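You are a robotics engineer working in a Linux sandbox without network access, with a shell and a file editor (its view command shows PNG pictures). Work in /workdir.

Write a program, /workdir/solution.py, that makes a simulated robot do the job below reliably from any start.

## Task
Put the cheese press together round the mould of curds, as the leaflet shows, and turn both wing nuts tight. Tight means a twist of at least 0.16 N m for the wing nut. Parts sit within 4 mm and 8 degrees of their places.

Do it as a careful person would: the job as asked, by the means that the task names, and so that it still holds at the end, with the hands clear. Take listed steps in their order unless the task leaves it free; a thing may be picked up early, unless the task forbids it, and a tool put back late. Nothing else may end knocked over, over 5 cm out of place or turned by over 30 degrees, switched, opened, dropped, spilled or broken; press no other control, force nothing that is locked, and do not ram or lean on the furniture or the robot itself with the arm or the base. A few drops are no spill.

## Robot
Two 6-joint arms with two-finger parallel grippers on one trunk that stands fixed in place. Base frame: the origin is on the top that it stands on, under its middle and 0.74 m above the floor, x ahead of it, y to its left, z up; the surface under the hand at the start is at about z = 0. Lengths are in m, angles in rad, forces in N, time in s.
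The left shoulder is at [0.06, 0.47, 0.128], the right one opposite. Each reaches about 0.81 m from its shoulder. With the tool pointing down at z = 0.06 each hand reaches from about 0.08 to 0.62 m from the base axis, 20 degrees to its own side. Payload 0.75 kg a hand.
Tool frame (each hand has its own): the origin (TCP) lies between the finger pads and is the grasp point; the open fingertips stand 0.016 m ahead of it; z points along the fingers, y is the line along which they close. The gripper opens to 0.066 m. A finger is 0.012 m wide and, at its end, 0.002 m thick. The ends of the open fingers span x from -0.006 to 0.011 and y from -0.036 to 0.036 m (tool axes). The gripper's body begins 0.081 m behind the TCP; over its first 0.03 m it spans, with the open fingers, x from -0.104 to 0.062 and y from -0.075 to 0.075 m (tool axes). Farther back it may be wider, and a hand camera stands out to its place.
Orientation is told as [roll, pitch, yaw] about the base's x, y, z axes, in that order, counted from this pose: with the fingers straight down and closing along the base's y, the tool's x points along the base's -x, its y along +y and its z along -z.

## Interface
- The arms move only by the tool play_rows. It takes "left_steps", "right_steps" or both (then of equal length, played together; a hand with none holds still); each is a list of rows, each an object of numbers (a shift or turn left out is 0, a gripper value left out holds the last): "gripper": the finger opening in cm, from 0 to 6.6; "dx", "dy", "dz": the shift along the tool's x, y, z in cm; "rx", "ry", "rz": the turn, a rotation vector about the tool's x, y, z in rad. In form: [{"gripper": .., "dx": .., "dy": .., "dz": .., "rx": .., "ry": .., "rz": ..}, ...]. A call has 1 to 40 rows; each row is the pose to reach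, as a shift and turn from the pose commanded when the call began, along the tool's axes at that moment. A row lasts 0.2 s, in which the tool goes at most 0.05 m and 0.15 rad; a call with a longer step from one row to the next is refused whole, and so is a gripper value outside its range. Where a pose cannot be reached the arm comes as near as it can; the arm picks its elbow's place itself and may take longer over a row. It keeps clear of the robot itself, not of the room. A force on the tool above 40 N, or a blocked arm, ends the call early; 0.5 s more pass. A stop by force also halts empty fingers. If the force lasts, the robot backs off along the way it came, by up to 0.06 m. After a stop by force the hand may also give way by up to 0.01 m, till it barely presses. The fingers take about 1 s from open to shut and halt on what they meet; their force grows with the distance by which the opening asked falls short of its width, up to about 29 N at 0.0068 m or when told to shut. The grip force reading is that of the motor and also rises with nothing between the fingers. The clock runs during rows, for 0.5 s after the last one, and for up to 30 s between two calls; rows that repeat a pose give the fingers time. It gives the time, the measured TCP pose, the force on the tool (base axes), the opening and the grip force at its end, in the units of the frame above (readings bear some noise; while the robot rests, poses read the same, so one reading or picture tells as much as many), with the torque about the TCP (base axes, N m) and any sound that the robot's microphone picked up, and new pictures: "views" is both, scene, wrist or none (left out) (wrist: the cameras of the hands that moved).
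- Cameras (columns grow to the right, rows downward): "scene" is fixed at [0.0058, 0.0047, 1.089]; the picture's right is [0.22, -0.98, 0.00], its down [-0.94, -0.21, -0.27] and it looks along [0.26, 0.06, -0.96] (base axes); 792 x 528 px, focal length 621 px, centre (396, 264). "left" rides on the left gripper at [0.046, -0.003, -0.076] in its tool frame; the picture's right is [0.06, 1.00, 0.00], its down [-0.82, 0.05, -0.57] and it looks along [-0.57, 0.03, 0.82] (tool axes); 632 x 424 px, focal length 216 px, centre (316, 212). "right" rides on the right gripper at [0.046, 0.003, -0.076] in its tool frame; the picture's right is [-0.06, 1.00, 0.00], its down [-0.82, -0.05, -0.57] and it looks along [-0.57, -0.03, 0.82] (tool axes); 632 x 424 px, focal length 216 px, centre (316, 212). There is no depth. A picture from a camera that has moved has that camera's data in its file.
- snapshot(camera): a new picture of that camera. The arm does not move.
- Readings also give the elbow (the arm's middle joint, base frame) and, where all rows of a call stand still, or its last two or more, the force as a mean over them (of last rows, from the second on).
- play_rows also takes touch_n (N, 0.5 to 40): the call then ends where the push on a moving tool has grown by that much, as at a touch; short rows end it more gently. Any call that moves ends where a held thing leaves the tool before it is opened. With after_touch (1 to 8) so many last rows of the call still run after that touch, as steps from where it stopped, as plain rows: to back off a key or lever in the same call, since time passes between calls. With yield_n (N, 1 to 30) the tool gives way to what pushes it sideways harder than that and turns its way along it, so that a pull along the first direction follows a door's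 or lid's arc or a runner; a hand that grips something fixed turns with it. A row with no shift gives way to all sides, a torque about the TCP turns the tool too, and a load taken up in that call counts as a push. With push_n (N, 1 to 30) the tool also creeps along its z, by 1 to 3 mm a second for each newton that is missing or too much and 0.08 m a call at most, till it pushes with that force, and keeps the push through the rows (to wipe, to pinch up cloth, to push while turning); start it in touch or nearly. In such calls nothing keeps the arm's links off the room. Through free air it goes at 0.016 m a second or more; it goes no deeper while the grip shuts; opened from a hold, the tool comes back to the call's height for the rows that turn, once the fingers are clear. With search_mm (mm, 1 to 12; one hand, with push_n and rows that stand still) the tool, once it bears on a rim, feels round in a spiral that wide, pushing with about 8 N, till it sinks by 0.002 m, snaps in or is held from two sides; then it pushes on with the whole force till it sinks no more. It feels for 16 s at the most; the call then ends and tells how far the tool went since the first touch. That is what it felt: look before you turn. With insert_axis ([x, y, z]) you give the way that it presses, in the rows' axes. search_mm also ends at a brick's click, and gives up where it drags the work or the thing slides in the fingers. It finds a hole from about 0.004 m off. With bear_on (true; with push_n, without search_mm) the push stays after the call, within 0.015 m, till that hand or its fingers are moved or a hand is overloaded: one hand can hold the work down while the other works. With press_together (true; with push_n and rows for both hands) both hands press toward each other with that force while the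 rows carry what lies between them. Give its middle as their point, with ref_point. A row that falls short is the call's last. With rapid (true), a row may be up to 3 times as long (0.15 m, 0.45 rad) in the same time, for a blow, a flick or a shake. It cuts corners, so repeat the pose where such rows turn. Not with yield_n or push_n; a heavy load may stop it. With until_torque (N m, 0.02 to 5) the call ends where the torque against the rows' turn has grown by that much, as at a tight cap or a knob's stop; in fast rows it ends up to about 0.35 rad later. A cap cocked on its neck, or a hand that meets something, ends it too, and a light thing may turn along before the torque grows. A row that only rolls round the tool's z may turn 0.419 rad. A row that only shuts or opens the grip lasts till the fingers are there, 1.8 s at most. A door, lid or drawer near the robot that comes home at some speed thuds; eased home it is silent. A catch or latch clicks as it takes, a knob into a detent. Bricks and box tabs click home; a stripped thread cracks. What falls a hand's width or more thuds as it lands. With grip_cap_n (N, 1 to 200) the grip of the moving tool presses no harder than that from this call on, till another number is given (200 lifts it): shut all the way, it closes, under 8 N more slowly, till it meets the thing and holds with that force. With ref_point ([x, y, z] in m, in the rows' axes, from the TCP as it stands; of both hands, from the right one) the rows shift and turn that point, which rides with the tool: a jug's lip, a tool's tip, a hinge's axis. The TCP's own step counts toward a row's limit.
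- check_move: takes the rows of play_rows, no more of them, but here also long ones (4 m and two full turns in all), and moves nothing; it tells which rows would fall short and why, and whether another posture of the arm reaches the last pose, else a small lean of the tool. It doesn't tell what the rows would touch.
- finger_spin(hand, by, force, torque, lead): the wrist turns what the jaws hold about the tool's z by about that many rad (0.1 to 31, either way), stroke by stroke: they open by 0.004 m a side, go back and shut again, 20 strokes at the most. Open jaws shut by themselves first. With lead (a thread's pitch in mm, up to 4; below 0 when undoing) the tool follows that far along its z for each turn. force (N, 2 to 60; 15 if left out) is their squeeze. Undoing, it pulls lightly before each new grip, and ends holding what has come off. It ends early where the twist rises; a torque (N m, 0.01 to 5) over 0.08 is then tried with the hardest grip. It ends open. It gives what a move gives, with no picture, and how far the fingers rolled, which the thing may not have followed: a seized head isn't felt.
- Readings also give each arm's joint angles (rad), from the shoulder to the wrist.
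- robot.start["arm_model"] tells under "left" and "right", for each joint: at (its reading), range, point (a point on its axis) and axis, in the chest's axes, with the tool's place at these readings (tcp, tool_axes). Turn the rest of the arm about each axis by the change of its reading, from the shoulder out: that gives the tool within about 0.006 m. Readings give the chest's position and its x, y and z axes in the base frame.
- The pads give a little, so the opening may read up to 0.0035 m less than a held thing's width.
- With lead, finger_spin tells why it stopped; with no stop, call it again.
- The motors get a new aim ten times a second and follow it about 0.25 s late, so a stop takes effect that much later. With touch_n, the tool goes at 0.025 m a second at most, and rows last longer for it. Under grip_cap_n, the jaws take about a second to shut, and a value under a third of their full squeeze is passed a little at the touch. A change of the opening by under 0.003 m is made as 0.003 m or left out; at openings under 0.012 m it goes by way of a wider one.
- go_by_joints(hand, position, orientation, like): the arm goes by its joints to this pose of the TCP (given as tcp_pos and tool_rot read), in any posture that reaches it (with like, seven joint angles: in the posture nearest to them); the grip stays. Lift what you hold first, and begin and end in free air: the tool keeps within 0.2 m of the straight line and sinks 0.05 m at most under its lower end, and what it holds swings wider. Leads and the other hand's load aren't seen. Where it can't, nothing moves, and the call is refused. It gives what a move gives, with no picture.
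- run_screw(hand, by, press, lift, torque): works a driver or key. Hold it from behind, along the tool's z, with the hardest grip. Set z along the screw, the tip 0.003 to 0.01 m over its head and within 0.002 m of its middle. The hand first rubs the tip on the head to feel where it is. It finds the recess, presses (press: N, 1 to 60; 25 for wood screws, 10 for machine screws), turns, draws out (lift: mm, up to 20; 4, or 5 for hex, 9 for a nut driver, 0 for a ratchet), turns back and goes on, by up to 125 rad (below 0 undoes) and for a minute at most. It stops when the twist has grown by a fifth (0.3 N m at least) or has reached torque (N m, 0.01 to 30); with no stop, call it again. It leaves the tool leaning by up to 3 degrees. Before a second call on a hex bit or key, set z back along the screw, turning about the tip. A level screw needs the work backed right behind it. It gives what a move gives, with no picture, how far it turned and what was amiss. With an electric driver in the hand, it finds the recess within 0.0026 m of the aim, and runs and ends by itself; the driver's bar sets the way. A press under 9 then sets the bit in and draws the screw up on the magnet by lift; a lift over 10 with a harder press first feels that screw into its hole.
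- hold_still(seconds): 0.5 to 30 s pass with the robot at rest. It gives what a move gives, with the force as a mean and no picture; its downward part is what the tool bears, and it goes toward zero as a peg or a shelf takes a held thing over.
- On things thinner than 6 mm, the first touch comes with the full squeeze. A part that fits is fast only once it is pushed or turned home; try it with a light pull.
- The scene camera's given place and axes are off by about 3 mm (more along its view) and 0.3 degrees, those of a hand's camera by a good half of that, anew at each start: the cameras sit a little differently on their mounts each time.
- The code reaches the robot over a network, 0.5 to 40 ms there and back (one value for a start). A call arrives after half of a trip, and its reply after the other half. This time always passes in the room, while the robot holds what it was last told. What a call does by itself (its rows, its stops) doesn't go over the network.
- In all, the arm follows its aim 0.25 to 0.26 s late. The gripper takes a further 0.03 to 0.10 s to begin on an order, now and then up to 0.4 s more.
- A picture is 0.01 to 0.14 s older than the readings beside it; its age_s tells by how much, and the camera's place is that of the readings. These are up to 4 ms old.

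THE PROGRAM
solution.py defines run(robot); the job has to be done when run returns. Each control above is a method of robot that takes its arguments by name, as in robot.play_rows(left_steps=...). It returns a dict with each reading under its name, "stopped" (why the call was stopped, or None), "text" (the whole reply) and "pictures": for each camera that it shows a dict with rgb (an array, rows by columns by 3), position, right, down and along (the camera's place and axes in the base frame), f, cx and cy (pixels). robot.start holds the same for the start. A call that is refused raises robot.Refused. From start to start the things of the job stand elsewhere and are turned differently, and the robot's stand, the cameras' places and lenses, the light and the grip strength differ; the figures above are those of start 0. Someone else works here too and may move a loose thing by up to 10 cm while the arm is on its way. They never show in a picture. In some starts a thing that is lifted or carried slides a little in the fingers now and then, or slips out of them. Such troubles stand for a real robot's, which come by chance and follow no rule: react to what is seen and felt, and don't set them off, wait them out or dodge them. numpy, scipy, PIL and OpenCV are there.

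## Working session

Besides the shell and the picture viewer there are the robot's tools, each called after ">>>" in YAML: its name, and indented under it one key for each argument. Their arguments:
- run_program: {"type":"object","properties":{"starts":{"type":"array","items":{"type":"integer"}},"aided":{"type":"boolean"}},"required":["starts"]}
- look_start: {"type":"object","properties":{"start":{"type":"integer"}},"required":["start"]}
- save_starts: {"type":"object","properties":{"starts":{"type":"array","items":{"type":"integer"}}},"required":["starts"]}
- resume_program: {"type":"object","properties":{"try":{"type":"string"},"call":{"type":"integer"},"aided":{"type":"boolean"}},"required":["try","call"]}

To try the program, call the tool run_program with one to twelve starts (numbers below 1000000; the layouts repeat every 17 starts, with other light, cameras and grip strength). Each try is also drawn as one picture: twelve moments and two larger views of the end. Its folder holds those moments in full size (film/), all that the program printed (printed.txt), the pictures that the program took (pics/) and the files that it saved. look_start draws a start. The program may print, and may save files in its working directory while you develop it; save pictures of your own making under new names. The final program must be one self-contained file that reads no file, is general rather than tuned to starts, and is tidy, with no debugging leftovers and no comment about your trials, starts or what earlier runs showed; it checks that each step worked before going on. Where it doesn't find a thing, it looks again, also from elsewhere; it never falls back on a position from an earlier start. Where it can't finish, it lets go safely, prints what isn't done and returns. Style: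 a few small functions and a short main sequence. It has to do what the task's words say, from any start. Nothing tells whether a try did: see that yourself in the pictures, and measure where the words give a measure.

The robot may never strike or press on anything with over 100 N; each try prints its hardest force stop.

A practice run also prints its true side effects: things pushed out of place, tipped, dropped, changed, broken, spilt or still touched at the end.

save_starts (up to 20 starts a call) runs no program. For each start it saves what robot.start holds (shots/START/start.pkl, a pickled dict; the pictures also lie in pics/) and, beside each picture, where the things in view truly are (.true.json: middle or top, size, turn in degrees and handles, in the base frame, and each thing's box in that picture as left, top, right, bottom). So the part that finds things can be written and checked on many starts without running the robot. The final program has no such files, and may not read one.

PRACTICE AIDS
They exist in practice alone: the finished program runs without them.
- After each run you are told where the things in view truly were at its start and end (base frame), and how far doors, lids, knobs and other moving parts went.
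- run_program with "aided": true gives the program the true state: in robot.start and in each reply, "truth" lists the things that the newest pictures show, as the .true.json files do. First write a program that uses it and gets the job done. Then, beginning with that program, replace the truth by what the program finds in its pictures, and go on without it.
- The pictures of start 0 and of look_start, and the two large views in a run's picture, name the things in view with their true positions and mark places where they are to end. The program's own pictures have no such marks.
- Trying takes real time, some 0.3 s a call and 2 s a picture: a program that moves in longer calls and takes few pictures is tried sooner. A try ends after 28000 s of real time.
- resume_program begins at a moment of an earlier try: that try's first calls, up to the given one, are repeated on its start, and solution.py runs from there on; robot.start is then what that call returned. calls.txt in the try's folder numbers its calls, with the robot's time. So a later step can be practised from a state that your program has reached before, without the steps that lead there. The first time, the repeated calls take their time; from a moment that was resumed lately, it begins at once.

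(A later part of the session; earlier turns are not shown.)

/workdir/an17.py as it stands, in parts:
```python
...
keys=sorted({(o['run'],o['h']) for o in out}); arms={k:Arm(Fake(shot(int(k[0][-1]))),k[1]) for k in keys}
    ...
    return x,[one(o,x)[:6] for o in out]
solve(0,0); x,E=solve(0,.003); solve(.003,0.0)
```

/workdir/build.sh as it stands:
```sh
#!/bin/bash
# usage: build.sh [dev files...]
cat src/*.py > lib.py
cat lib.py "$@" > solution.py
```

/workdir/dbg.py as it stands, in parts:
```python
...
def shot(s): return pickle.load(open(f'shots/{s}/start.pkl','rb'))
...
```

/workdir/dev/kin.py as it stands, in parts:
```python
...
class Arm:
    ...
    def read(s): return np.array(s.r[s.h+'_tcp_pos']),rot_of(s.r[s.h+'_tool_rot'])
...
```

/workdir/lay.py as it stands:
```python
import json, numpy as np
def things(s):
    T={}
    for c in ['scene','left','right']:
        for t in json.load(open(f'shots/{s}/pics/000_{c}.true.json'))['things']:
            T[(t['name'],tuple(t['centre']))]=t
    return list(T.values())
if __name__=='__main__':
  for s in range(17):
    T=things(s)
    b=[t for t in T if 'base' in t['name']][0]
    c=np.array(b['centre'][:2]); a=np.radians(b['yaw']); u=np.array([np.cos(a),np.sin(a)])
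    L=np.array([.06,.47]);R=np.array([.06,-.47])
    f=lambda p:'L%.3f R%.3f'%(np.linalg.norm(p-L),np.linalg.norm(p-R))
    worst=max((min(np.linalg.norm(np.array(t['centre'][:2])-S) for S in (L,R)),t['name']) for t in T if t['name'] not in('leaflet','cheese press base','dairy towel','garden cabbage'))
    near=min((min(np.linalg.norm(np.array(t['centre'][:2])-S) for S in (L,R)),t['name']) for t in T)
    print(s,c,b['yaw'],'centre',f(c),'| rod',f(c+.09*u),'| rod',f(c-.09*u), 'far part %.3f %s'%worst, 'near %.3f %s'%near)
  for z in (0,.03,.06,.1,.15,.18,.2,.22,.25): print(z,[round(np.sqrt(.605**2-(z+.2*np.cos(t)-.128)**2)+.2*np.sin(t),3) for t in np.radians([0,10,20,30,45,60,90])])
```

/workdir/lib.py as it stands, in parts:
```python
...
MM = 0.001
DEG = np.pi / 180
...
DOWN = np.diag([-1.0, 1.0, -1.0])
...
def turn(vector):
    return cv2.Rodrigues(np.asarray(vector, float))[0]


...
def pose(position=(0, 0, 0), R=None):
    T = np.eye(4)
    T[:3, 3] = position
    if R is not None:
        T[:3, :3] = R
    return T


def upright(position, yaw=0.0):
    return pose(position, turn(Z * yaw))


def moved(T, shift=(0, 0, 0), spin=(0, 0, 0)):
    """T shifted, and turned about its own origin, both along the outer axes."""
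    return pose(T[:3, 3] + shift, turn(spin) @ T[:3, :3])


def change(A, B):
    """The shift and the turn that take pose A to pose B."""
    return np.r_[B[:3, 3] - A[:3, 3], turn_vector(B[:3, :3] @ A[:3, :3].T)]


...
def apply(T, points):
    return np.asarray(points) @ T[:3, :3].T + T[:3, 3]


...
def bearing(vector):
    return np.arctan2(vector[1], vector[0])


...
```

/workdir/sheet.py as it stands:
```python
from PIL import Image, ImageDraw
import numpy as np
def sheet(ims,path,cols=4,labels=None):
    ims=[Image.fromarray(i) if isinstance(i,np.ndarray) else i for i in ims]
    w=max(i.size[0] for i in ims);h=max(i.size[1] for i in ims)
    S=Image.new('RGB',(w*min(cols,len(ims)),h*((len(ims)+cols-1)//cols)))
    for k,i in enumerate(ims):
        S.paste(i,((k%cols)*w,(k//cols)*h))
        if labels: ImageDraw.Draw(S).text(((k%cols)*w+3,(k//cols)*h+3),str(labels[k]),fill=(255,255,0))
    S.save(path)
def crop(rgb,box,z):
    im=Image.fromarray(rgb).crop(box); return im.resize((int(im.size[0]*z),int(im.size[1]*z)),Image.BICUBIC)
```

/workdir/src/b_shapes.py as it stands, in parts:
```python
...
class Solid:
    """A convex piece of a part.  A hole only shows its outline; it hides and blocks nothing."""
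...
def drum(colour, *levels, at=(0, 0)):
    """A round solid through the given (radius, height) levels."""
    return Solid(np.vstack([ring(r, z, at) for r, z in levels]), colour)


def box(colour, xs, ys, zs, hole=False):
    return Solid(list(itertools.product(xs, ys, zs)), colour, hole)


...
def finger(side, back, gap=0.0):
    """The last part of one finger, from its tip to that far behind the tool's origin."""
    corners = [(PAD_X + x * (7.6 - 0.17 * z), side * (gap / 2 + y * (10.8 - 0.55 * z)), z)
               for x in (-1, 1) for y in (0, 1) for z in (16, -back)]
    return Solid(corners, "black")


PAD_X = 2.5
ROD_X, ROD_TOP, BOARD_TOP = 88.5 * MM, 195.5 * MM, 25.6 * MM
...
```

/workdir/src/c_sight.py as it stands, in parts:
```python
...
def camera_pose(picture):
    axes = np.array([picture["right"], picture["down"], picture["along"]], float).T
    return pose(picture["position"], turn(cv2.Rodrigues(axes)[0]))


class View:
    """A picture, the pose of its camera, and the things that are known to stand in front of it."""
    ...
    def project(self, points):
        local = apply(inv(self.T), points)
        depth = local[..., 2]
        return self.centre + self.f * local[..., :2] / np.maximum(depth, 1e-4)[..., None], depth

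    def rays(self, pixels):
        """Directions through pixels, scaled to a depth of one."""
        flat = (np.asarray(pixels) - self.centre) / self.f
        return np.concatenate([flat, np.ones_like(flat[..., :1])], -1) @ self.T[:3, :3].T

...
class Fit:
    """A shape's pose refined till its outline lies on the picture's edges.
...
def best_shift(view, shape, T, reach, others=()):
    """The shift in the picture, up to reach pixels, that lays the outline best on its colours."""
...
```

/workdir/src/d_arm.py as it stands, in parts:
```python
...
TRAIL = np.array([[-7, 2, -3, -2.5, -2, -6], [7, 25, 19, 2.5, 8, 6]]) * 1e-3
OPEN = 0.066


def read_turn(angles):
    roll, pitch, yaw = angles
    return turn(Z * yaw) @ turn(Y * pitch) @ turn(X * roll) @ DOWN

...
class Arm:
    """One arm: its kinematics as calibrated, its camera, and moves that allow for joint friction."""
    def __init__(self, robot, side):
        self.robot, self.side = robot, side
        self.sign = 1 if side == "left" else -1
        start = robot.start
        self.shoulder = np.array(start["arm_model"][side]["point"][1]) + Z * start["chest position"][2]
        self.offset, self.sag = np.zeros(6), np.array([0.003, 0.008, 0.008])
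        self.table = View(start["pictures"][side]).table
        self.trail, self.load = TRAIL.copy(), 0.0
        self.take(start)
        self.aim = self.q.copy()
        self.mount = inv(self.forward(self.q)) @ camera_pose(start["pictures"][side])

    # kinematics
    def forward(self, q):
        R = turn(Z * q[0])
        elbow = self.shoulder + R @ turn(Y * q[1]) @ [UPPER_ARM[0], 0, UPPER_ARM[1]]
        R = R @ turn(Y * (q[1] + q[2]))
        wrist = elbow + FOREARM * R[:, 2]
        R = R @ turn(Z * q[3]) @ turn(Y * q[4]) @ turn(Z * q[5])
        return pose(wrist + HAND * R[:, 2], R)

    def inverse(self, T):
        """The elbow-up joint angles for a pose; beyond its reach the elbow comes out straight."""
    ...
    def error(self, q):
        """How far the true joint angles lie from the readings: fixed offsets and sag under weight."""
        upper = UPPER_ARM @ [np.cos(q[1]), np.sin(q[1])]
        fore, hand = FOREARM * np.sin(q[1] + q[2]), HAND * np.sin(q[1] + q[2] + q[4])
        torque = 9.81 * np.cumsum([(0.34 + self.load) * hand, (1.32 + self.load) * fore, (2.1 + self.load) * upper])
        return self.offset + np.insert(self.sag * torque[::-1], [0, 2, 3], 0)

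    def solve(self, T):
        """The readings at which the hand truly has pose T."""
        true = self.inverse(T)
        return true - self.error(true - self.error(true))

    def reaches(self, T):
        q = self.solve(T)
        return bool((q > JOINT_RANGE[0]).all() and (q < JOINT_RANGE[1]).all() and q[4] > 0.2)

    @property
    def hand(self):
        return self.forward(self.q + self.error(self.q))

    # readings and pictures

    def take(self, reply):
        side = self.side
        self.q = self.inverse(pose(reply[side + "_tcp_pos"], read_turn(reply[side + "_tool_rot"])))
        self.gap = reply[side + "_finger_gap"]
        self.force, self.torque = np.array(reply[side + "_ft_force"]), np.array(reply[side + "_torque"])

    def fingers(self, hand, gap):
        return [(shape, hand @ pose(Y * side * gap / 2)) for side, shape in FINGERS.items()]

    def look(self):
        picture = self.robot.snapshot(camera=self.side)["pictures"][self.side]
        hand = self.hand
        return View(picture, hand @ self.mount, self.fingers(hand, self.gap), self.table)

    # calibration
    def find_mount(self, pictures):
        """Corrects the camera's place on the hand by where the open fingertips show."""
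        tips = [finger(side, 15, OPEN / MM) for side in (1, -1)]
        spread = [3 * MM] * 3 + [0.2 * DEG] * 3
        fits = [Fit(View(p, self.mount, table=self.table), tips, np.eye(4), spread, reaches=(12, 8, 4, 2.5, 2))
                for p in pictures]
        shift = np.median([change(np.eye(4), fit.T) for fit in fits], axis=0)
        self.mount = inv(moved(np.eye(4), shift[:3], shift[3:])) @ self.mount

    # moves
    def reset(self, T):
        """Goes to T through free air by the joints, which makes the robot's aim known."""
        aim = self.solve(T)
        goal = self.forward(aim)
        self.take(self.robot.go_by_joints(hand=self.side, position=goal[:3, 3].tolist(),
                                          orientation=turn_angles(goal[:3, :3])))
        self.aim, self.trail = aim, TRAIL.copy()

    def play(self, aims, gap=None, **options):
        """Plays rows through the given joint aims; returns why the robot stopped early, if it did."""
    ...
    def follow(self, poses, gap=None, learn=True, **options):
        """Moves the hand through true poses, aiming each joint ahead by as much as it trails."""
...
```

View /workdir/v/a.png

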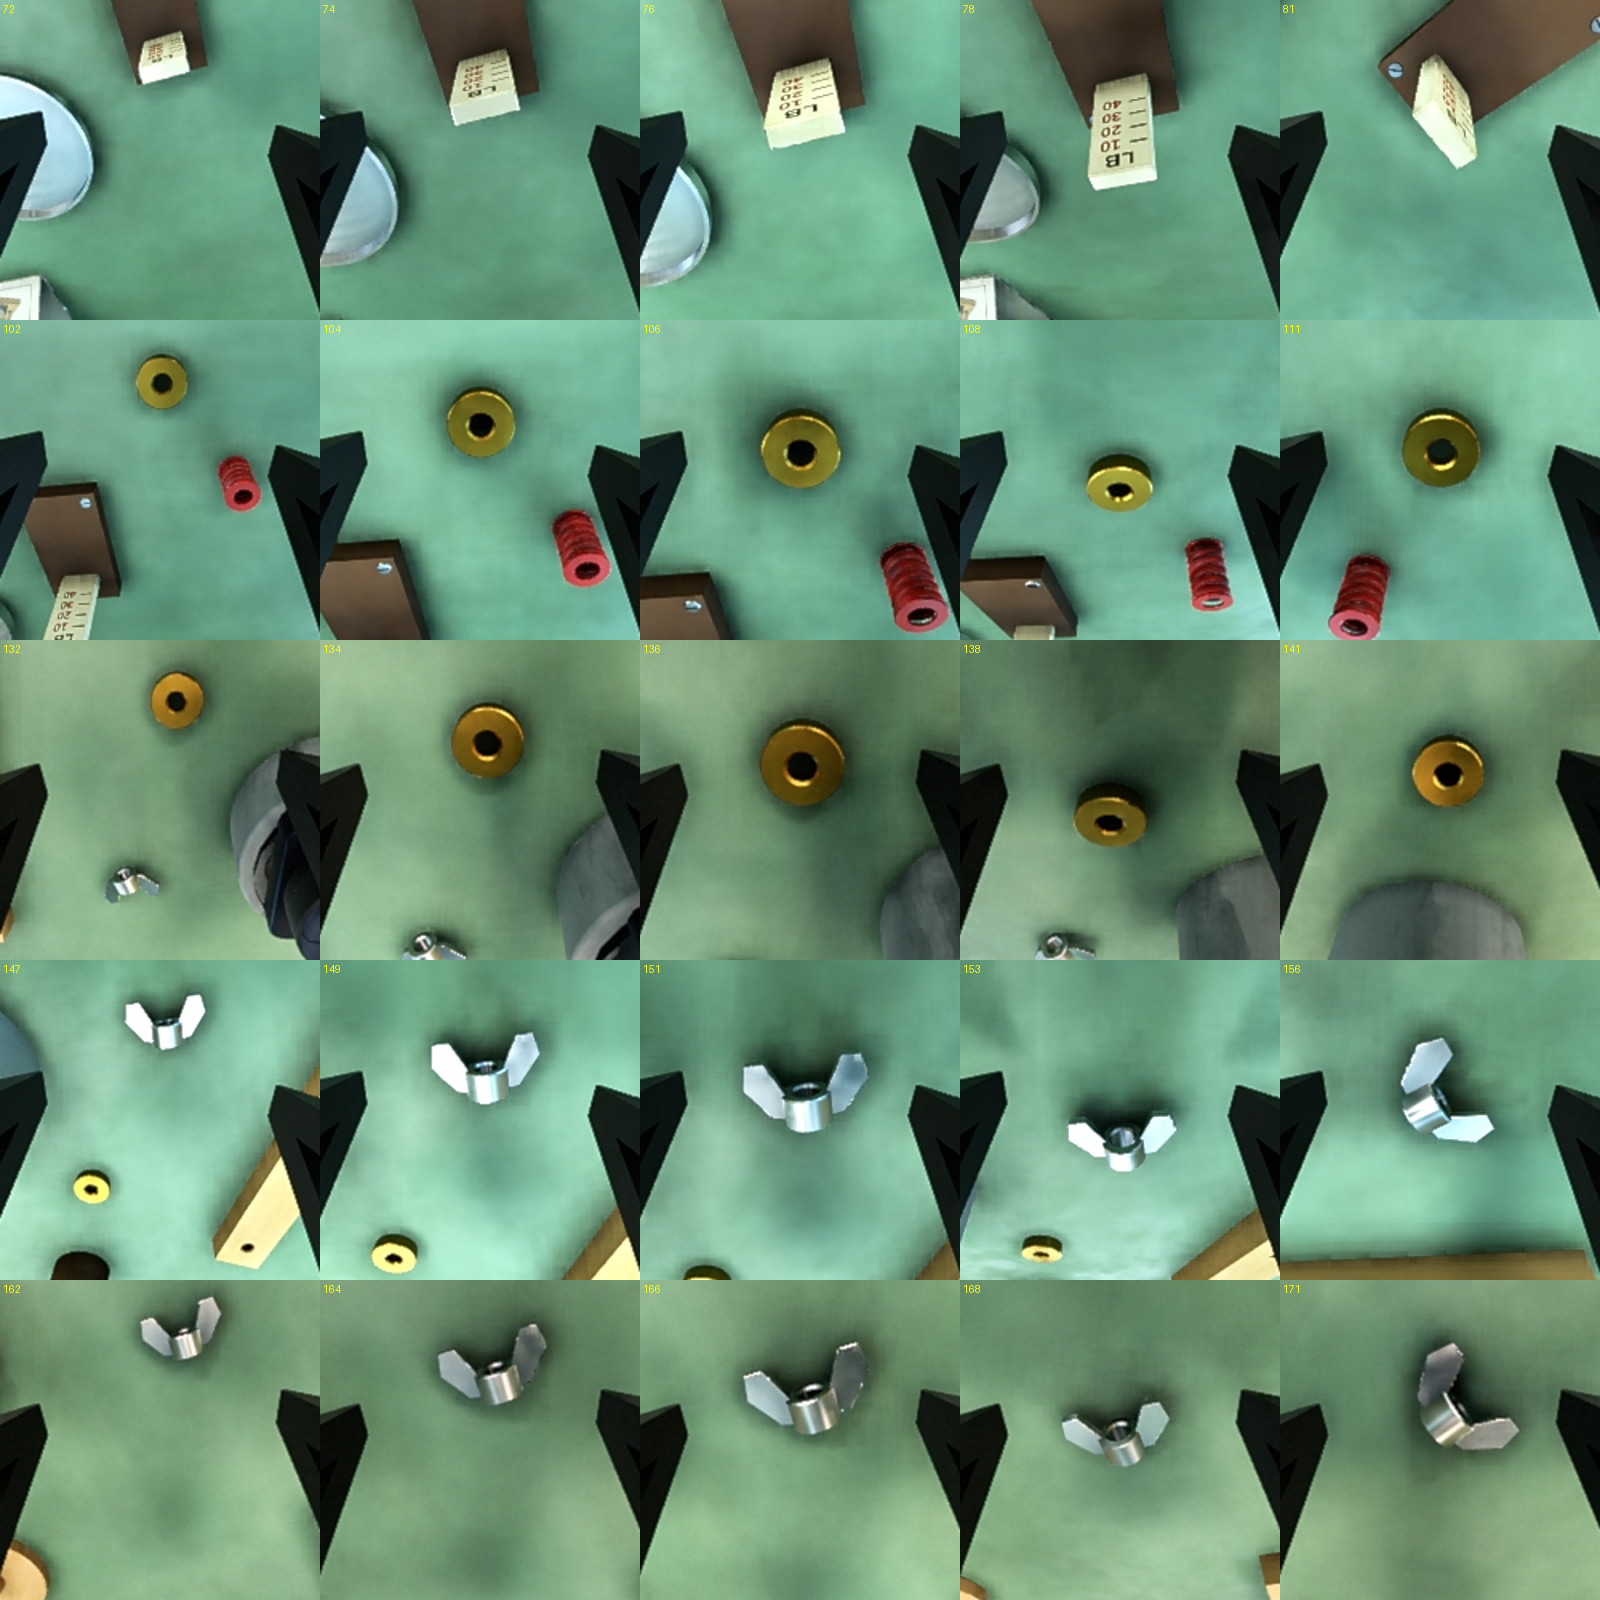

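```bash
cd /workdir && cat > an18.py <<'E'
from dbg import *
L=pickle.load(open('runs/003_start0/log.pkl','rb'))
I=[9,11,19,21,29,31,39,41,53,64,66,93]
sheet([crop(L[i]['pic']['rgb'],(166,30,466,290),1.4) for i in I],'v/a.png',cols=4,labels=I)
sheet([crop(L[i]['pic']['rgb'],(266,130,366,220),6) for i in (151,166,153)]+[crop(L[i]['pic']['rgb'],(246,90,386,216),4.28) for i in (177,180,182)],'v/b.png',cols=3)
E
python an18.py
```

```text
(no output)
```

View /workdir/v/a.png

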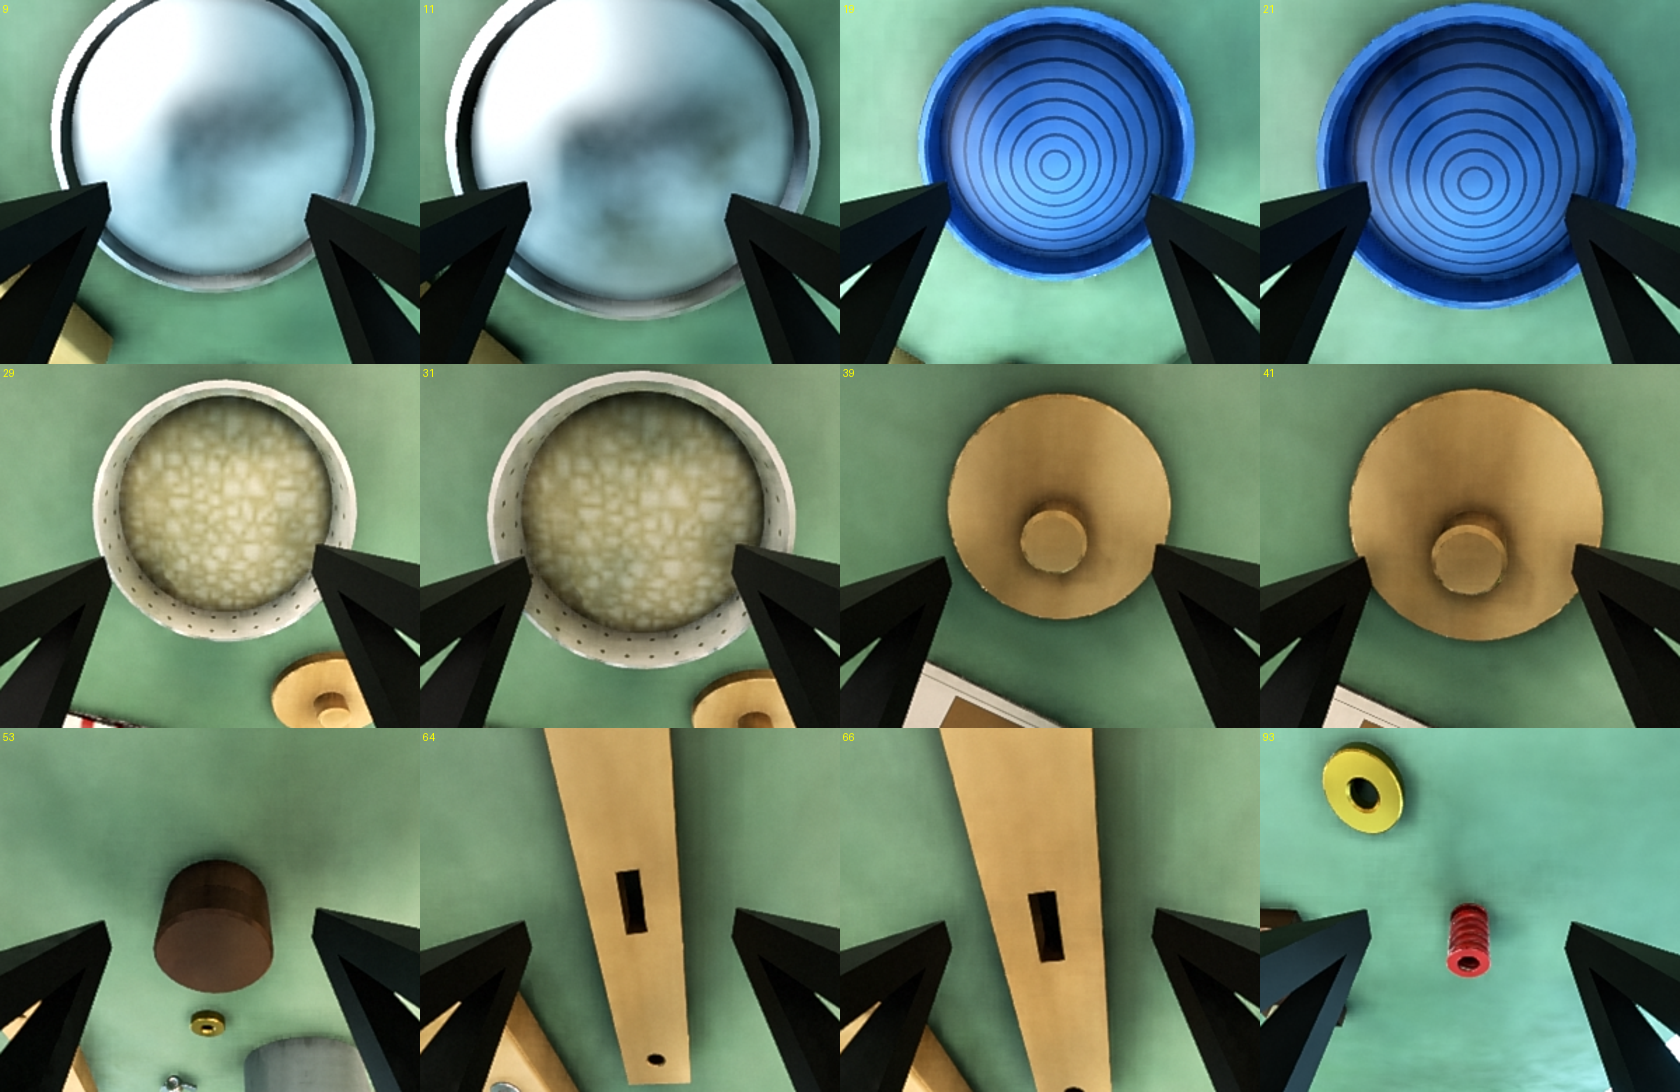

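View /workdir/v/b.png

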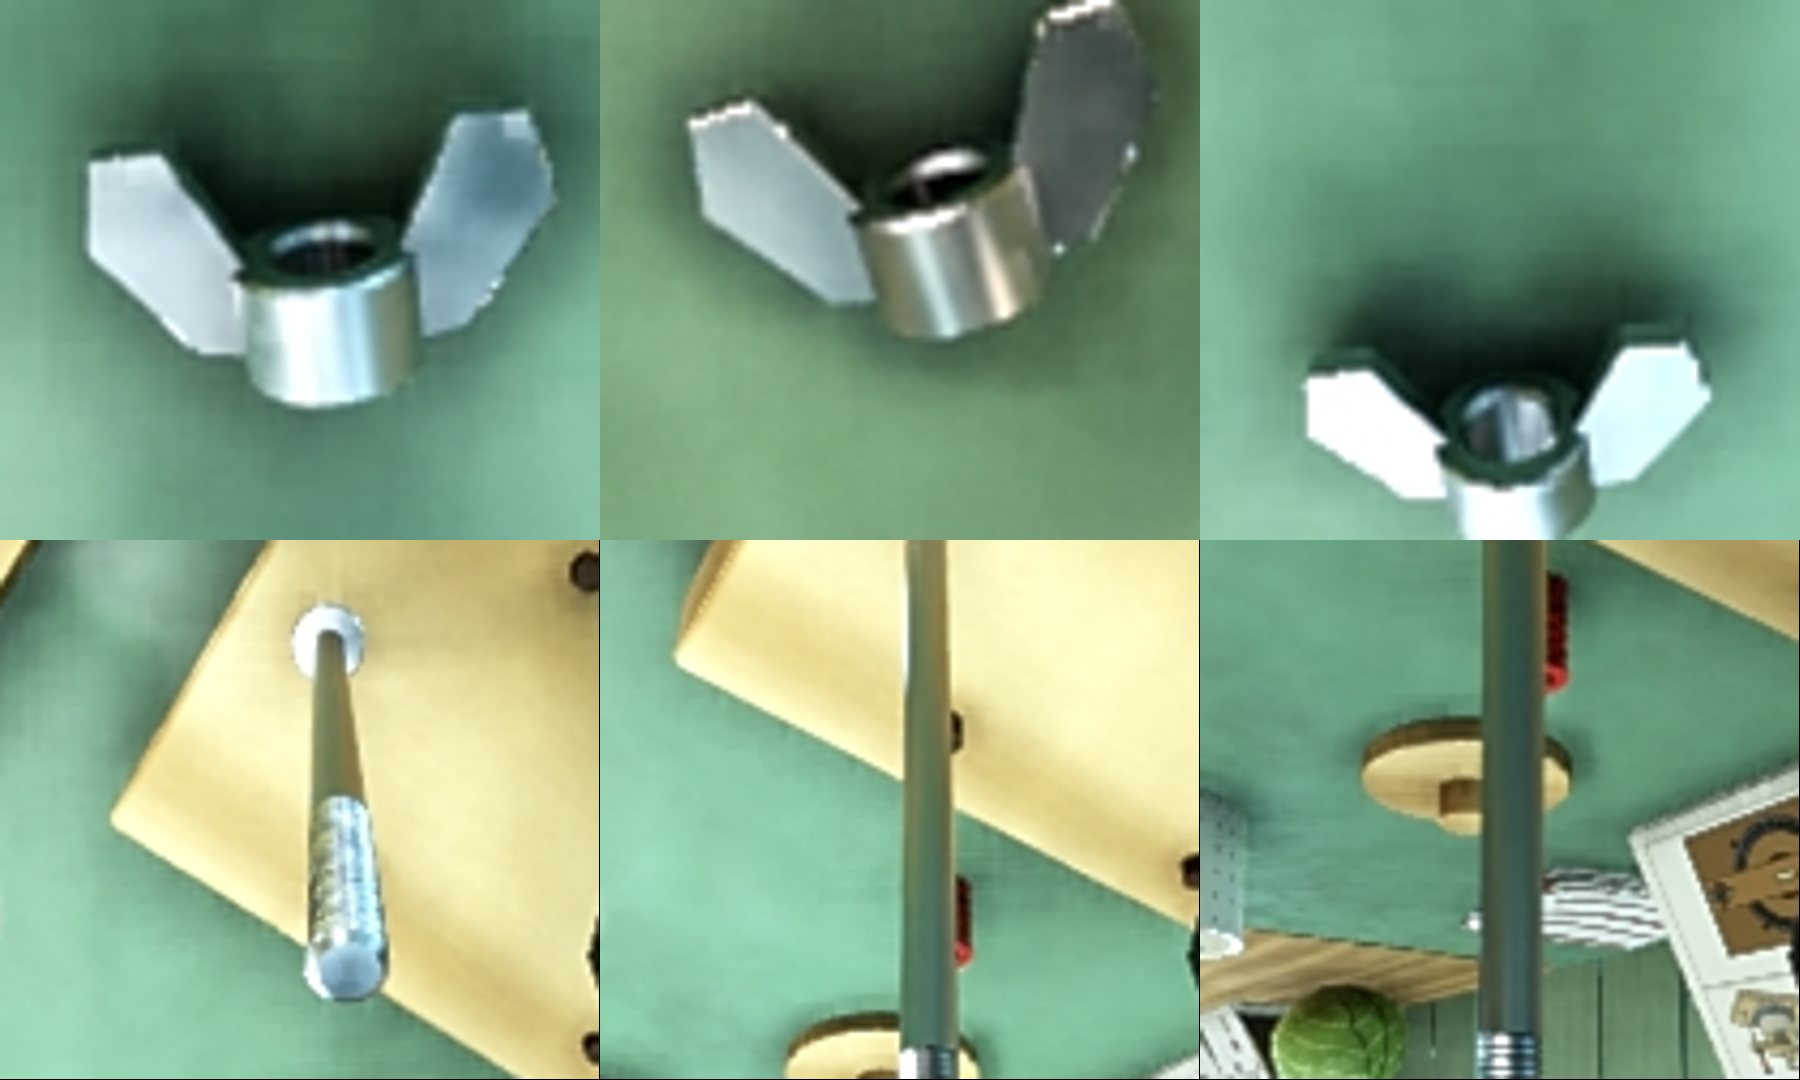

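```bash
cd /workdir && sed -i 's/^solve(0,0); x,E=solve(0,.003); solve(.003,0.0)/solve(.003,0.0)/' an17.py && timeout 550 python an17.py; python -c "
from dbg import *
s=shot(3); print(s.keys()); print({k:np.round(v,4).tolist() if k!='range' else v for k,v in s['arm_model']['left'].items()})"
```

```text
chi2 [ 17.29  36.62  75.67 138.85] {'rx': 88.0, 'top': 194.25, 'th': 155.11, 'H': 24.68, 'L': 111.5, 'W': 71.69, 'p': 47.33, 'ph': 8.55} df,bias [0.1 0.1] sag [ 0.15 -0.18  0.47] base [  0.03  -0.62  -4.65  -1.93   0.52 -14.5    1.25  -0.88  13.68]
3 l [ 0.02 -0.07 -0.02 -1.07 -0.64  3.4 ] [-0. -0.  0.] [ 1.25 -0.95 -0.56] [-3.57 -2.15  1.03] [-0.73  2.36 -6.25] [-1.57 -0.62  0.  ]
3 r [-1.    0.05  0.58  2.42  0.56 -1.07] [-0.  0.  0.] [0.94 0.09 0.49] [ 0.06  1.78 -0.15] [ 0.7  -1.74 -4.29] [ 2.4  -7.74  0.  ]
4 l [-1.38 -0.96 -0.13  2.95 -0.31 -2.54] [-0. -0. -0.] [ 0.92 -0.64  0.05] [-3.    0.19  0.26] [-0.48  0.49 -5.57] [ 2.78 17.62  0.  ]
4 r [-1.52  0.53  0.25  3.94  1.48  0.07] [-0.  0.  0.] [0.69 0.14 0.17] [ 0.4   1.39 -0.08] [ 2.41 -1.01 -5.73] [  8.04 -13.57   0.  ]
5 l [ 1.07 -0.24 -0.02 -2.16  0.68 -1.12] [ 0. -0. -0.] [ 0.15 -0.54 -0.94] [-3.78  2.03  0.34] [ 0.69 -0.83 -6.4 ] [ 2.27 -1.79  0.  ]
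5 r [ 1.08 -0.01 -0.37 -2.81 -1.35 -0.4 ] [ 0. -0.  0.] [ 0.94  0.84 -1.52] [ 5.27 -0.61 -0.69] [-1.95  1.71 -9.66] [6.47 1.09 0.  ]
dict_keys(['stopped', 'text', 'clock', 'left_tcp_pos', 'left_tool_rot', 'left_ft_force', 'left_torque', 'left_finger_gap', 'left_gripper_force', 'left_joint angles', 'left_elbow', 'right_tcp_pos', 'right_tool_rot', 'right_ft_force', 'right_torque', 'right_finger_gap', 'right_gripper_force', 'right_joint angles', 'right_elbow', 'chest position', 'chest axes', 'pictures', 'arm_model'])Traceback (most recent call last):
  File "<string>", line 3, in <module>
    s=shot(3); print(s.keys()); print({k:np.round(v,4).tolist() if k!='range' else v for k,v in s['arm_model']['left'].items()})
                                         ~~~~~~~~^^^^^
    return _wrapfunc(a, 'round', decimals=decimals, out=out)
    return _wrapit(obj, method, *args, **kwds)
    result = getattr(arr, method)(*args, **kwds)
numpy._core._exceptions._UFuncOutputCastingError: Cannot cast ufunc 'multiply' output from dtype('float64') to dtype('bool') with casting rule 'same_kind'
```

```bash
cd /workdir && python - <<'E'
import re
s=open('src/b_shapes.py').read()
i=s.index('PAD_X = 2.5')
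s=s[:i]+'''def wing(side):
    corners = [(7, 0.5), (11, 0.5), (20, 12), (19.5, 22), (14, 22), (7, 10)]
    return Solid([(side * x, y, z) for x, z in corners for y in (-1.5, 1.5)], "steel")


PAD_X = 2.5
FINGERS = {side: [finger(side, 58)] for side in (1, -1)}
ROD_X, ROD_TOP, BOARD_TOP = 88 * MM, 194.3 * MM, 24.7 * MM
RODS = [drum(None, (3.75, z0), (3.75, z1), at=(x, 0)) for x in (-88, 88) for z0, z1 in ((26, 70), (70, 115), (115, 155))] + \\
       [drum("steel", (3.7, 155), (3.7, 193.6), (3, 194.3), at=(x, 0)) for x in (-88, 88)]
BASE = [box("wood", (-111.5, 111.5), (-71.7, 71.7), (0, 24.7))] + RODS + \\
       [drum("steel", (8.5, 24.7), (8.5, 26), at=(x, 0)) for x in (-88, 88)] + \\
       [drum("dark wood", (3.45, 24.7), (3.45, 33.2), at=(x, y)) for x in (-47.35, 47.35) for y in (-47.35, 47.35)]
SHAPES = {
    "base": BASE,
    "tray": [drum("tin", (63, 0), (63, 13))],
    "dish": [drum("blue", (56.5, 0), (56.5, 22))],
    "mould": [drum("white", (52, 0), (52, 70))],
    "follower": [drum("wood", (48, 0), (48, 12)), drum("wood", (12, 12), (12, 30))],
    "block": [drum("dark wood", (24, 0), (24, 34))],
    "bar": [box("wood", (-108, 108), (-18, 18), (0, 20))],
    "gauge": [box("cream", (-12, 12), (-4, 4), (0, 68))],
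    "spring": [drum("red", (9.5, 0), (9.5, 30))],
    "collar": [drum("brass", (12.5, 0), (12.5, 8))],
    "nut": [drum("steel", (8, 0), (8, 10)), wing(1), wing(-1)],
}

'''
open('src/b_shapes.py','w').write(s)

s=open('src/d_arm.py').read()
s=s.replace('''OPEN = 0.066
''','''OPEN = 0.066
# What calibration finds for an arm, and how far each is expected to lie from its usual value:
# joint offsets, sag of three joints, shift and tilt of the arm's foot, shift and turn of the camera.
USUAL = np.r_[[0] * 6, [0] * 3, 0, 0, -5.5 * MM, 0, 0, [0] * 6]
UNUSUAL = np.r_[0.025, 0.01, 0.01, 0.05, 0.025, 0.05, [0.001] * 3, [2.5 * MM] * 3, [0.005] * 2, [0.8 * MM] * 3, [0.003] * 3]
''')
s=s.replace('''        self.offset, self.sag = np.zeros(6), np.array([0.003, 0.008, 0.008])
''','')
s=s.replace('''        self.mount = inv(self.forward(self.q)) @ camera_pose(start["pictures"][side])
''','''        self.camera = inv(self.forward(self.q)) @ camera_pose(start["pictures"][side])
        self.tune(USUAL)

    def tune(self, values):
        self.offset, self.sag, shift, tilt, camera = np.split(values, [6, 9, 12, 14])
        self.foot = pose(self.shoulder + shift, turn([*tilt, 0])) @ pose(-self.shoulder)
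        self.mount = moved(self.camera, camera[:3], camera[3:])
''')
s=s.replace("true = self.inverse(T)","true = self.inverse(inv(self.foot) @ T)")
s=s.replace('''    @property
    def hand(self):
        return self.forward(self.q + self.error(self.q))
''','''    def hand_at(self, q):
        return self.foot @ self.forward(q + self.error(q))

    @property
    def hand(self):
        return self.hand_at(self.q)

    def stance(self, T):
        """A hand pose as bearing, distance and height from the arm's foot, heading, bank and tilt."""
        out = T[:3, 3] - self.shoulder
        R = turn(-Z * bearing(out)) @ T[:3, :3] @ DOWN
        return np.array([bearing(out), norm(out[:2]), T[2, 3], np.arctan2(-R[0, 1], R[1, 1]),
                         np.arcsin(np.clip(R[2, 1], -1, 1)), np.arctan2(R[2, 0], R[2, 2])])

    def posed(self, stance):
        towards, distance, height, heading, bank, tilt = stance
        position = [*self.shoulder[:2] + distance * turn(Z * towards)[:2, 0], height]
        return pose(position, turn(Z * (towards + heading)) @ turn(X * bank) @ turn(-Y * tilt) @ DOWN)

    def sweep(self, A, B):
        """The poses after A up to B, along an arc round the arm's foot."""
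        a, b = self.stance(A), self.stance(B)
        n = int(np.ceil(max(norm((b - a)[:3] * [max(a[1], b[1]), 1, 1]) / 0.03, abs(b - a)[[0, 3, 4, 5]].sum() / 0.11, 1)))
        return [self.posed(a + (b - a) * k / n) for k in range(1, n + 1)]
''')
s=s.replace('''        fits = [Fit(View(p, self.mount, table=self.table), tips,''','''        fits = [Fit(View(p, self.camera, table=self.table), tips,''')
s=s.replace('''        self.mount = inv(moved(np.eye(4), shift[:3], shift[3:])) @ self.mount
''','''        self.camera = inv(moved(np.eye(4), shift[:3], shift[3:])) @ self.camera
        self.tune(USUAL)
''')
s=s.replace('''        picture = self.robot.snapshot(camera=self.side)["pictures"][self.side]
        hand = self.hand
        return View(picture, hand @ self.mount, self.fingers(hand, self.gap), self.table)
''','''        return self.view(self.picture())

    def picture(self):
        return self.robot.snapshot(camera=self.side)["pictures"][self.side]

    def view(self, picture):
        return View(picture, self.hand @ self.mount, self.fingers(self.hand, self.gap), self.table)
''')
open('src/d_arm.py','w').write(s)

s=open('src/c_sight.py').read()
s+='''def locate(view, shape, T, spread, reach, others=()):
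    """Fits a shape whose place in the picture may be off by up to reach pixels."""
    while reach > 5:
        pixel, depth = view.project(T[:3, 3])
        T = moved(T, view.T[:3, 3] + depth * view.rays(pixel + best_shift(view, shape, T, reach, others)) - T[:3, 3])
        reach /= 4
    return Fit(view, shape, T, spread, others)


'''
open('src/c_sight.py','w').write(s)
E
cat > src/f_calibrate.py <<'E'
# ---------------------------------------------------------------- calibration

class Calibration:
    """Finds how both arms differ from their readings, and where the base stands, from views of it."""

    def __init__(self, arms, base):
        self.arms, self.first, self.views = arms, base, []
        self.spread = np.r_[5 * MM, 5 * MM, 2 * DEG, UNUSUAL, UNUSUAL]
        self.values = np.zeros(len(self.spread))

    def add(self, arm, view, fit):
        floor = np.diag(np.repeat([0.25 * MM, 0.12 * DEG], 3) ** 2)
        weight = np.linalg.cholesky(inv(inv(fit.information + np.eye(6)) + floor)).T
        self.views.append((arm, arm.q, view.T, fit.T, weight))
        fitted = least_squares(self.misses, self.values, max_nfev=8)
        self.values = fitted.x
        return self.adopt(self.values)

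    def adopt(self, values):
        base, *tunings = np.split(values * self.spread, [3, 3 + len(USUAL)])
        for arm, tuning in zip(self.arms, tunings):
            arm.tune(USUAL + tuning)
        return moved(self.first, [*base[:2], 0], Z * base[2])

    def misses(self, values):
        base, misses = self.adopt(values), [values]
        for arm, q, camera, seen, weight in self.views:
            miss = weight @ change(seen, camera @ inv(arm.hand_at(q) @ arm.mount) @ base)
            misses.append(miss / (1 + miss @ miss / 60) ** 0.25)
        return np.concatenate(misses)


E
cat > dev/common.py <<'E'
import pickle, time
np.set_printoptions(precision=2,suppress=True,linewidth=200)
NAMES={'cheese press base':'base','drip tray':'tray','draining dish':'dish','curd mould':'mould','wooden follower':'follower','pusher block':'block','pressure bar':'bar','pressure gauge':'gauge','press spring':'spring','brass collar':'collar','wing nut':'nut'}
def truths(r): return [(NAMES[t['name']],t) for t in r.get('truth',[]) if t['name'] in NAMES]
def truth_pose(t): return upright([*t['centre'][:2],t['foot_top_z'][0]],t['yaw']*DEG)
def mm(d): return np.r_[d[:3]*1e3,d[3:]/DEG]
E
cat > dev/e5.py <<'E'
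def run(robot):
    log=[]; t0=time.process_time()
    arms=[Arm(robot,s) for s in('left','right')]
    for a in arms:
        a.reset(a.posed([0,.22,.28,0,0,0])); a.find_mount([robot.start['pictures'][a.side],a.picture()])
    sc=robot.snapshot(camera='scene'); log.append(dict(tag='scene',pic=sc['pictures']['scene'],truth=sc['truth']))
    TR=truths(sc); B=truth_pose([t for n,t in TR if n=='base'][0]); cal=Calibration(arms,B); rng=np.random.default_rng(1)
    def shoot(a,tag):
        p=a.picture(); log.append(dict(tag=tag,h=a.side,q=a.q,pic=p,camera=a.camera,gap=a.gap)); return a.view(p)
    for a in arms:
        n=0
        while n<8:
            s=a.stance(moved(B,[rng.uniform(-.2,.08),a.sign*rng.uniform(-.05,.25),rng.uniform(.25,.3)])); s[3:]=rng.uniform(-2,2)*(n%2),rng.uniform(-.3,.3),rng.uniform(-.1,.8)
            T=a.posed(s); d=apply(inv(T@a.mount),B[:3,3]+Z*.05); d=d[:2]/d[2]
            if not(a.reaches(T) and -.7<d[1]<-.1 and abs(d[0])<.5 and apply(T,[-.104,0,-.081])[2]>.25 and norm(T[:2,3])>.22): continue
            a.follow(a.sweep(a.hand,T)); v=shoot(a,'base'); f=locate(v,BASE,B,[.02]*3+[.1]*3,40); f=Fit(v,BASE,f.T,[.02]*3+[.1]*3); n+=1
            print(a.side,'go miss',mm(change(a.hand,T)),'seen',mm(change(B,f.T)),'%.2f'%f.support,f.count)
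            if f.support>.55 and f.count>100: B=cal.add(a,v,f)
        a.follow(a.sweep(a.hand,a.posed([0,.22,.28,0,0,0])))
    print('cpu',time.process_time()-t0,cal.values); log.append(dict(tag='cal',tun=np.split(cal.values*cal.spread,[3,23])[1:],B=B))
    for a in arms:
        for n,t in TR:
            P=truth_pose(t)
            if n=='base' or P[1,3]*a.sign<0 or norm(P[:2,3])<.15 or norm(P[:2,3]-B[:2,3])<.2: continue
            s=a.stance(P); s[2:]=.28,0,0,0; s[1]=np.clip(s[1],.22,.45); up=a.posed(s); a.follow(a.sweep(a.hand,up))
            for k,(hd,tl,back,dz) in enumerate([(0,0,.06,0),(1.2,.3,.03,0),(-1.2,.3,.03,0),(0,.6,.04,0),(0,0,.02,0)]):
                s=a.stance(P); s[2:]=max(t['foot_top_z'][1],.03)+.02,hd,0,tl; T=a.posed(s)@pose([0,0,-back])
                if not a.reaches(T) or (s[1]<.25 and k in(1,2,3)): continue
                a.follow(a.sweep(a.hand,T)); E=[mm(change(a.hand,T))]
                if k in (0,4):
                    for i in range(5): a.follow([T]); E.append(mm(change(a.hand,T)))
                    print(n,k,'pos',np.array([norm(e[:3]) for e in E]),'rot',np.array([norm(e[3:]) for e in E]))
                shoot(a,n); log[-1]['truth']=t
            a.follow(a.sweep(a.hand,up))
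        a.follow(a.sweep(a.hand,a.posed([0,.22,.28,0,0,0])))
    a=arms[0]
    for hd,bank,tl in [(0,0,0),(1.57,0,0),(0,0,.8),(1.57,.0,.8),(.5,.9,.0),(.5,-.9,0),(2,.8,0),(-1.,.8,0),(-1,-.8,0),(.6,0,-.7),(-1,0,1.4),(-.8,1.4,0)]:
        T=a.posed([-.5,.4,.27,hd,bank,tl])
        if not a.reaches(T): print('skip',hd,bank,tl); continue
        a.reset(T); 
        if tl==0 and bank>0: a.play([a.aim]*5,0.0)
        log.append(dict(tag='hand',q=a.q,T=a.hand,gap=a.gap,pic=robot.snapshot(camera='scene')['pictures']['scene']))
        a.play([a.aim]*5,OPEN)
    pickle.dump(log,open('log.pkl','wb'))
E
./build.sh dev/common.py dev/e5.py; python -c "import solution"; python -c "
from lay import *
for s in (5,13,14,16):
    print(s,[(t['name'].split()[-1],t['centre'][:2]) for t in things(s)])"
```

```text
5 [('base', [0.268, 0.017]), ('tray', [0.551, 0.378]), ('dish', [0.169, 0.316]), ('mould', [0.282, -0.239]), ('follower', [0.451, 0.049]), ('block', [0.409, -0.203]), ('bar', [0.114, 0.094]), ('gauge', [0.355, 0.375]), ('spring', [0.321, 0.202]), ('collar', [0.467, 0.137]), ('spring', [0.025, -0.14]), ('collar', [0.123, -0.157]), ('nut', [0.378, 0.18]), ('nut', [0.212, -0.33]), ('leaflet', [0.636, -0.008])]
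13 [('base', [0.232, 0.035]), ('tray', [0.34, 0.264]), ('dish', [0.325, 0.507]), ('mould', [0.219, -0.18]), ('follower', [0.405, -0.248]), ('block', [-0.025, -0.196]), ('bar', [0.116, 0.055]), ('gauge', [0.305, 0.375]), ('spring', [0.35, 0.065]), ('collar', [0.073, 0.232]), ('spring', [0.176, -0.297]), ('collar', [0.373, -0.383]), ('nut', [0.117, 0.324]), ('nut', [0.253, -0.334]), ('towel', [0.58, -0.37]), ('cabbage', [0.57, -0.83])]
14 [('base', [0.205, 0.041]), ('tray', [0.373, 0.204]), ('dish', [0.202, 0.266]), ('mould', [0.146, -0.204]), ('follower', [0.308, -0.406]), ('block', [0.315, -0.169]), ('bar', [0.339, -0.002]), ('gauge', [0.305, 0.375]), ('spring', [0.061, 0.053]), ('collar', [-0.001, 0.223]), ('spring', [0.058, -0.172]), ('collar', [0.006, -0.127]), ('nut', [0.096, 0.22]), ('nut', [0.196, -0.367]), ('leaflet', [0.593, -0.007]), ('towel', [0.58, -0.37])]
16 [('base', [0.325, -0.003]), ('tray', [0.469, 0.219]), ('dish', [0.259, 0.192]), ('mould', [0.494, -0.042]), ('follower', [0.442, -0.249]), ('block', [0.218, -0.293]), ('bar', [0.196, -0.007]), ('gauge', [0.405, 0.325]), ('spring', [0.135, 0.121]), ('collar', [0.156, 0.29]), ('spring', [0.075, -0.056]), ('collar', [0.032, -0.276]), ('nut', [0.265, 0.324]), ('nut', [0.11, -0.107]), ('leaflet', [0.685, -0.054])]
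```

>>> run_program:
  starts: [13]
  aided: true

```text
start 13: the program ran to its end; ended at 371 s after 285 calls; force stops 0; side effects: none; picture: runs/006_start13/film.png
truly, at the start (base frame, m): cheese press base middle [0.232, 0.035, 0.1], turned -92.0 degrees; drip tray middle [0.34, 0.264, 0.007], turned -81.0 degrees; draining dish middle [0.325, 0.507, 0.011], turned -119.0 degrees; curd mould middle [0.219, -0.18, 0.035], turned -62.0 degrees; wooden follower middle [0.405, -0.248, 0.015], turned -94.0 degrees; pusher block middle [-0.025, -0.196, 0.017], turned -179.0 degrees; pressure bar middle [0.116, 0.055, 0.01], turned -91.0 degrees; pressure gauge middle [0.305, 0.375, 0.036], turned -90.0 degrees; press spring middle [0.35, 0.065, 0.015], turned 24.0 degrees; brass collar middle [0.073, 0.232, 0.004], turned 52.0 degrees; press spring middle [0.176, -0.297, 0.015], turned 87.0 degrees; brass collar middle [0.373, -0.383, 0.004], turned 128.0 degrees; wing nut middle [0.117, 0.324, 0.008], turned -165.0 degrees; wing nut middle [0.253, -0.334, 0.008], turned 48.0 degrees; dairy towel middle [0.58, -0.37, 0.008], turned -82.0 degrees; garden cabbage middle [0.57, -0.83, 0.068], turned -90.0 degrees
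truly, at the end (base frame, m): cheese press base middle [0.232, 0.035, 0.1], turned -92.0 degrees; drip tray middle [0.34, 0.264, 0.007], turned -81.0 degrees; draining dish middle [0.325, 0.507, 0.011], turned -119.0 degrees; curd mould middle [0.219, -0.18, 0.035], turned -62.0 degrees; wooden follower middle [0.405, -0.248, 0.015], turned -94.0 degrees; pusher block middle [-0.025, -0.196, 0.017], turned -179.0 degrees; pressure bar middle [0.116, 0.055, 0.01], turned -91.0 degrees; pressure gauge middle [0.305, 0.375, 0.036], turned -90.0 degrees; press spring middle [0.35, 0.065, 0.015], turned 24.0 degrees; brass collar middle [0.073, 0.232, 0.004], turned 52.0 degrees; press spring middle [0.176, -0.297, 0.015], turned 87.0 degrees; brass collar middle [0.373, -0.383, 0.004], turned 128.0 degrees; wing nut middle [0.175, 0.395, 0.008], turned -152.0 degrees; wing nut middle [0.253, -0.334, 0.008], turned 48.0 degrees; leaflet middle [0.566, 0.048, 0.133], turned -84.0 degrees; dairy towel middle [0.58, -0.37, 0.008], turned -82.0 degrees
[ 3.08 -3.19  1.87  0.16 -0.   -0.31] seen [-0.5  -1.   -0.19 -0.04  0.14  0.1 ] 0.77 310
right go miss [-2.2   1.14 -0.66 -0.65 -0.05  0.43] seen [-0.67 -1.37  0.48 -0.05 -0.06  0.02] 0.79 327
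right go miss [-0.36  0.73 -0.43  0.22  0.01 -0.2 ] seen [ 1.07 -0.17  0.81  0.07 -0.2   0.06] 0.83 231
right go miss [ 0.74 -0.9   1.45  0.36 -0.13 -0.18] seen [-0.43  0.36 -0.04  0.01  0.02 -0.  ] 0.76 308
cpu 5.825643519 [-0.14  0.04 -0.07 -0.93  0.8  -0.21  1.46  0.06 -0.03 -0.19 -0.02  0.02 -0.02 -0.17  0.1  -0.38 -0.5   0.64 -0.68 -0.28  0.23  1.35  0.11  0.43  0.1   0.94 -0.66 -0.36  1.03 -0.07  0.67  0.29  0.09
  0.15  0.55 -0.3  -1.11  0.69  0.2  -1.61  0.37  0.35  0.03]
tray 0 pos [3.19 1.9  2.57 3.27 2.32 1.63] rot [0.39 0.28 0.37 0.17 0.29 0.38]
tray 4 pos [3.82 1.72 3.44 1.73 2.46 4.05] rot [1.67 0.46 0.34 0.37 0.45 0.55]
dish 0 pos [3.22 3.65 4.3  4.68 3.47 2.57] rot [0.36 0.68 0.45 0.52 0.63 0.42]
dish 4 pos [4.92 2.5  4.15 4.18 3.09 3.7 ] rot [0.78 0.33 0.36 0.36 0.32 0.41]
gauge 0 pos [3.92 2.3  1.7  1.1  1.09 1.66] rot [0.5  0.64 0.65 0.43 0.31 0.22]
gauge 4 pos [4.19 0.9  1.93 0.71 1.15 0.87] rot [1.88 0.6  0.77 0.72 0.36 0.58]
collar 0 pos [4.6  1.82 2.38 1.56 0.73 0.86] rot [0.83 0.58 0.6  0.64 0.4  0.51]
collar 4 pos [2.76 3.78 3.15 3.   2.03 2.56] rot [0.37 0.36 0.44 0.48 0.21 0.08]
nut 0 pos [4.13 1.98 2.63 3.15 1.68 1.69] rot [0.97 0.27 0.34 0.37 0.37 0.42]
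nut 4 pos [2.69 2.01 2.33 2.67 2.94 1.95] rot [0.67 0.3  0.17 0.63 0.37 0.33]
mould 0 pos [1.85 0.45 0.36 2.06 1.81 1.51] rot [0.35 0.06 0.09 0.73 0.69 0.68]
mould 4 pos [5.32 2.07 3.23 3.18 2.48 2.19] rot [1.18 0.25 0.44 0.38 0.26 0.22]
follower 0 pos [3.24 1.45 2.66 1.68 1.17 1.75] rot [0.18 0.09 0.45 0.25 0.13 0.09]
follower 4 pos [5.08 1.58 1.67 2.45 1.64 1.09] rot [1.58 0.53 0.14 0.23 0.53 0.44]
block 0 pos [2.43 1.55 0.9  0.97 1.52 1.1 ] rot [0.35 0.47 0.33 0.65 0.73 0.42]
block 4 pos [3.17 2.57 3.37 3.28 3.28 3.38] rot [0.55 0.31 0.59 0.36 0.28 0.28]
spring 0 pos [4.2  3.35 4.11 2.97 2.87 2.43] rot [0.89 0.77 0.88 0.6  0.16 0.35]
spring 4 pos [1.44 2.48 2.56 2.63 2.47 2.4 ] rot [0.38 0.22 0.34 0.62 0.19 0.27]
collar 0 pos [2.83 2.44 2.98 3.13 3.27 2.8 ] rot [0.15 0.2  0.38 0.34 0.1  0.15]
collar 4 pos [5.12 2.98 3.64 2.   2.12 3.83] rot [0.73 0.48 0.37 0.3  0.43 0.37]
nut 0 pos [2.25 2.17 2.29 1.98 3.33 3.29] rot [0.64 0.55 0.81 0.73 0.72 0.74]
nut 4 pos [5.96 1.35 1.78 1.22 2.2  1.6 ] rot [0.77 0.54 0.77 0.81 0.54 0.41]
skip 0.5 0.9 0.0
skip 2 0.8 0
skip -1 -0.8 0
skip 0.6 0 -0.7
```

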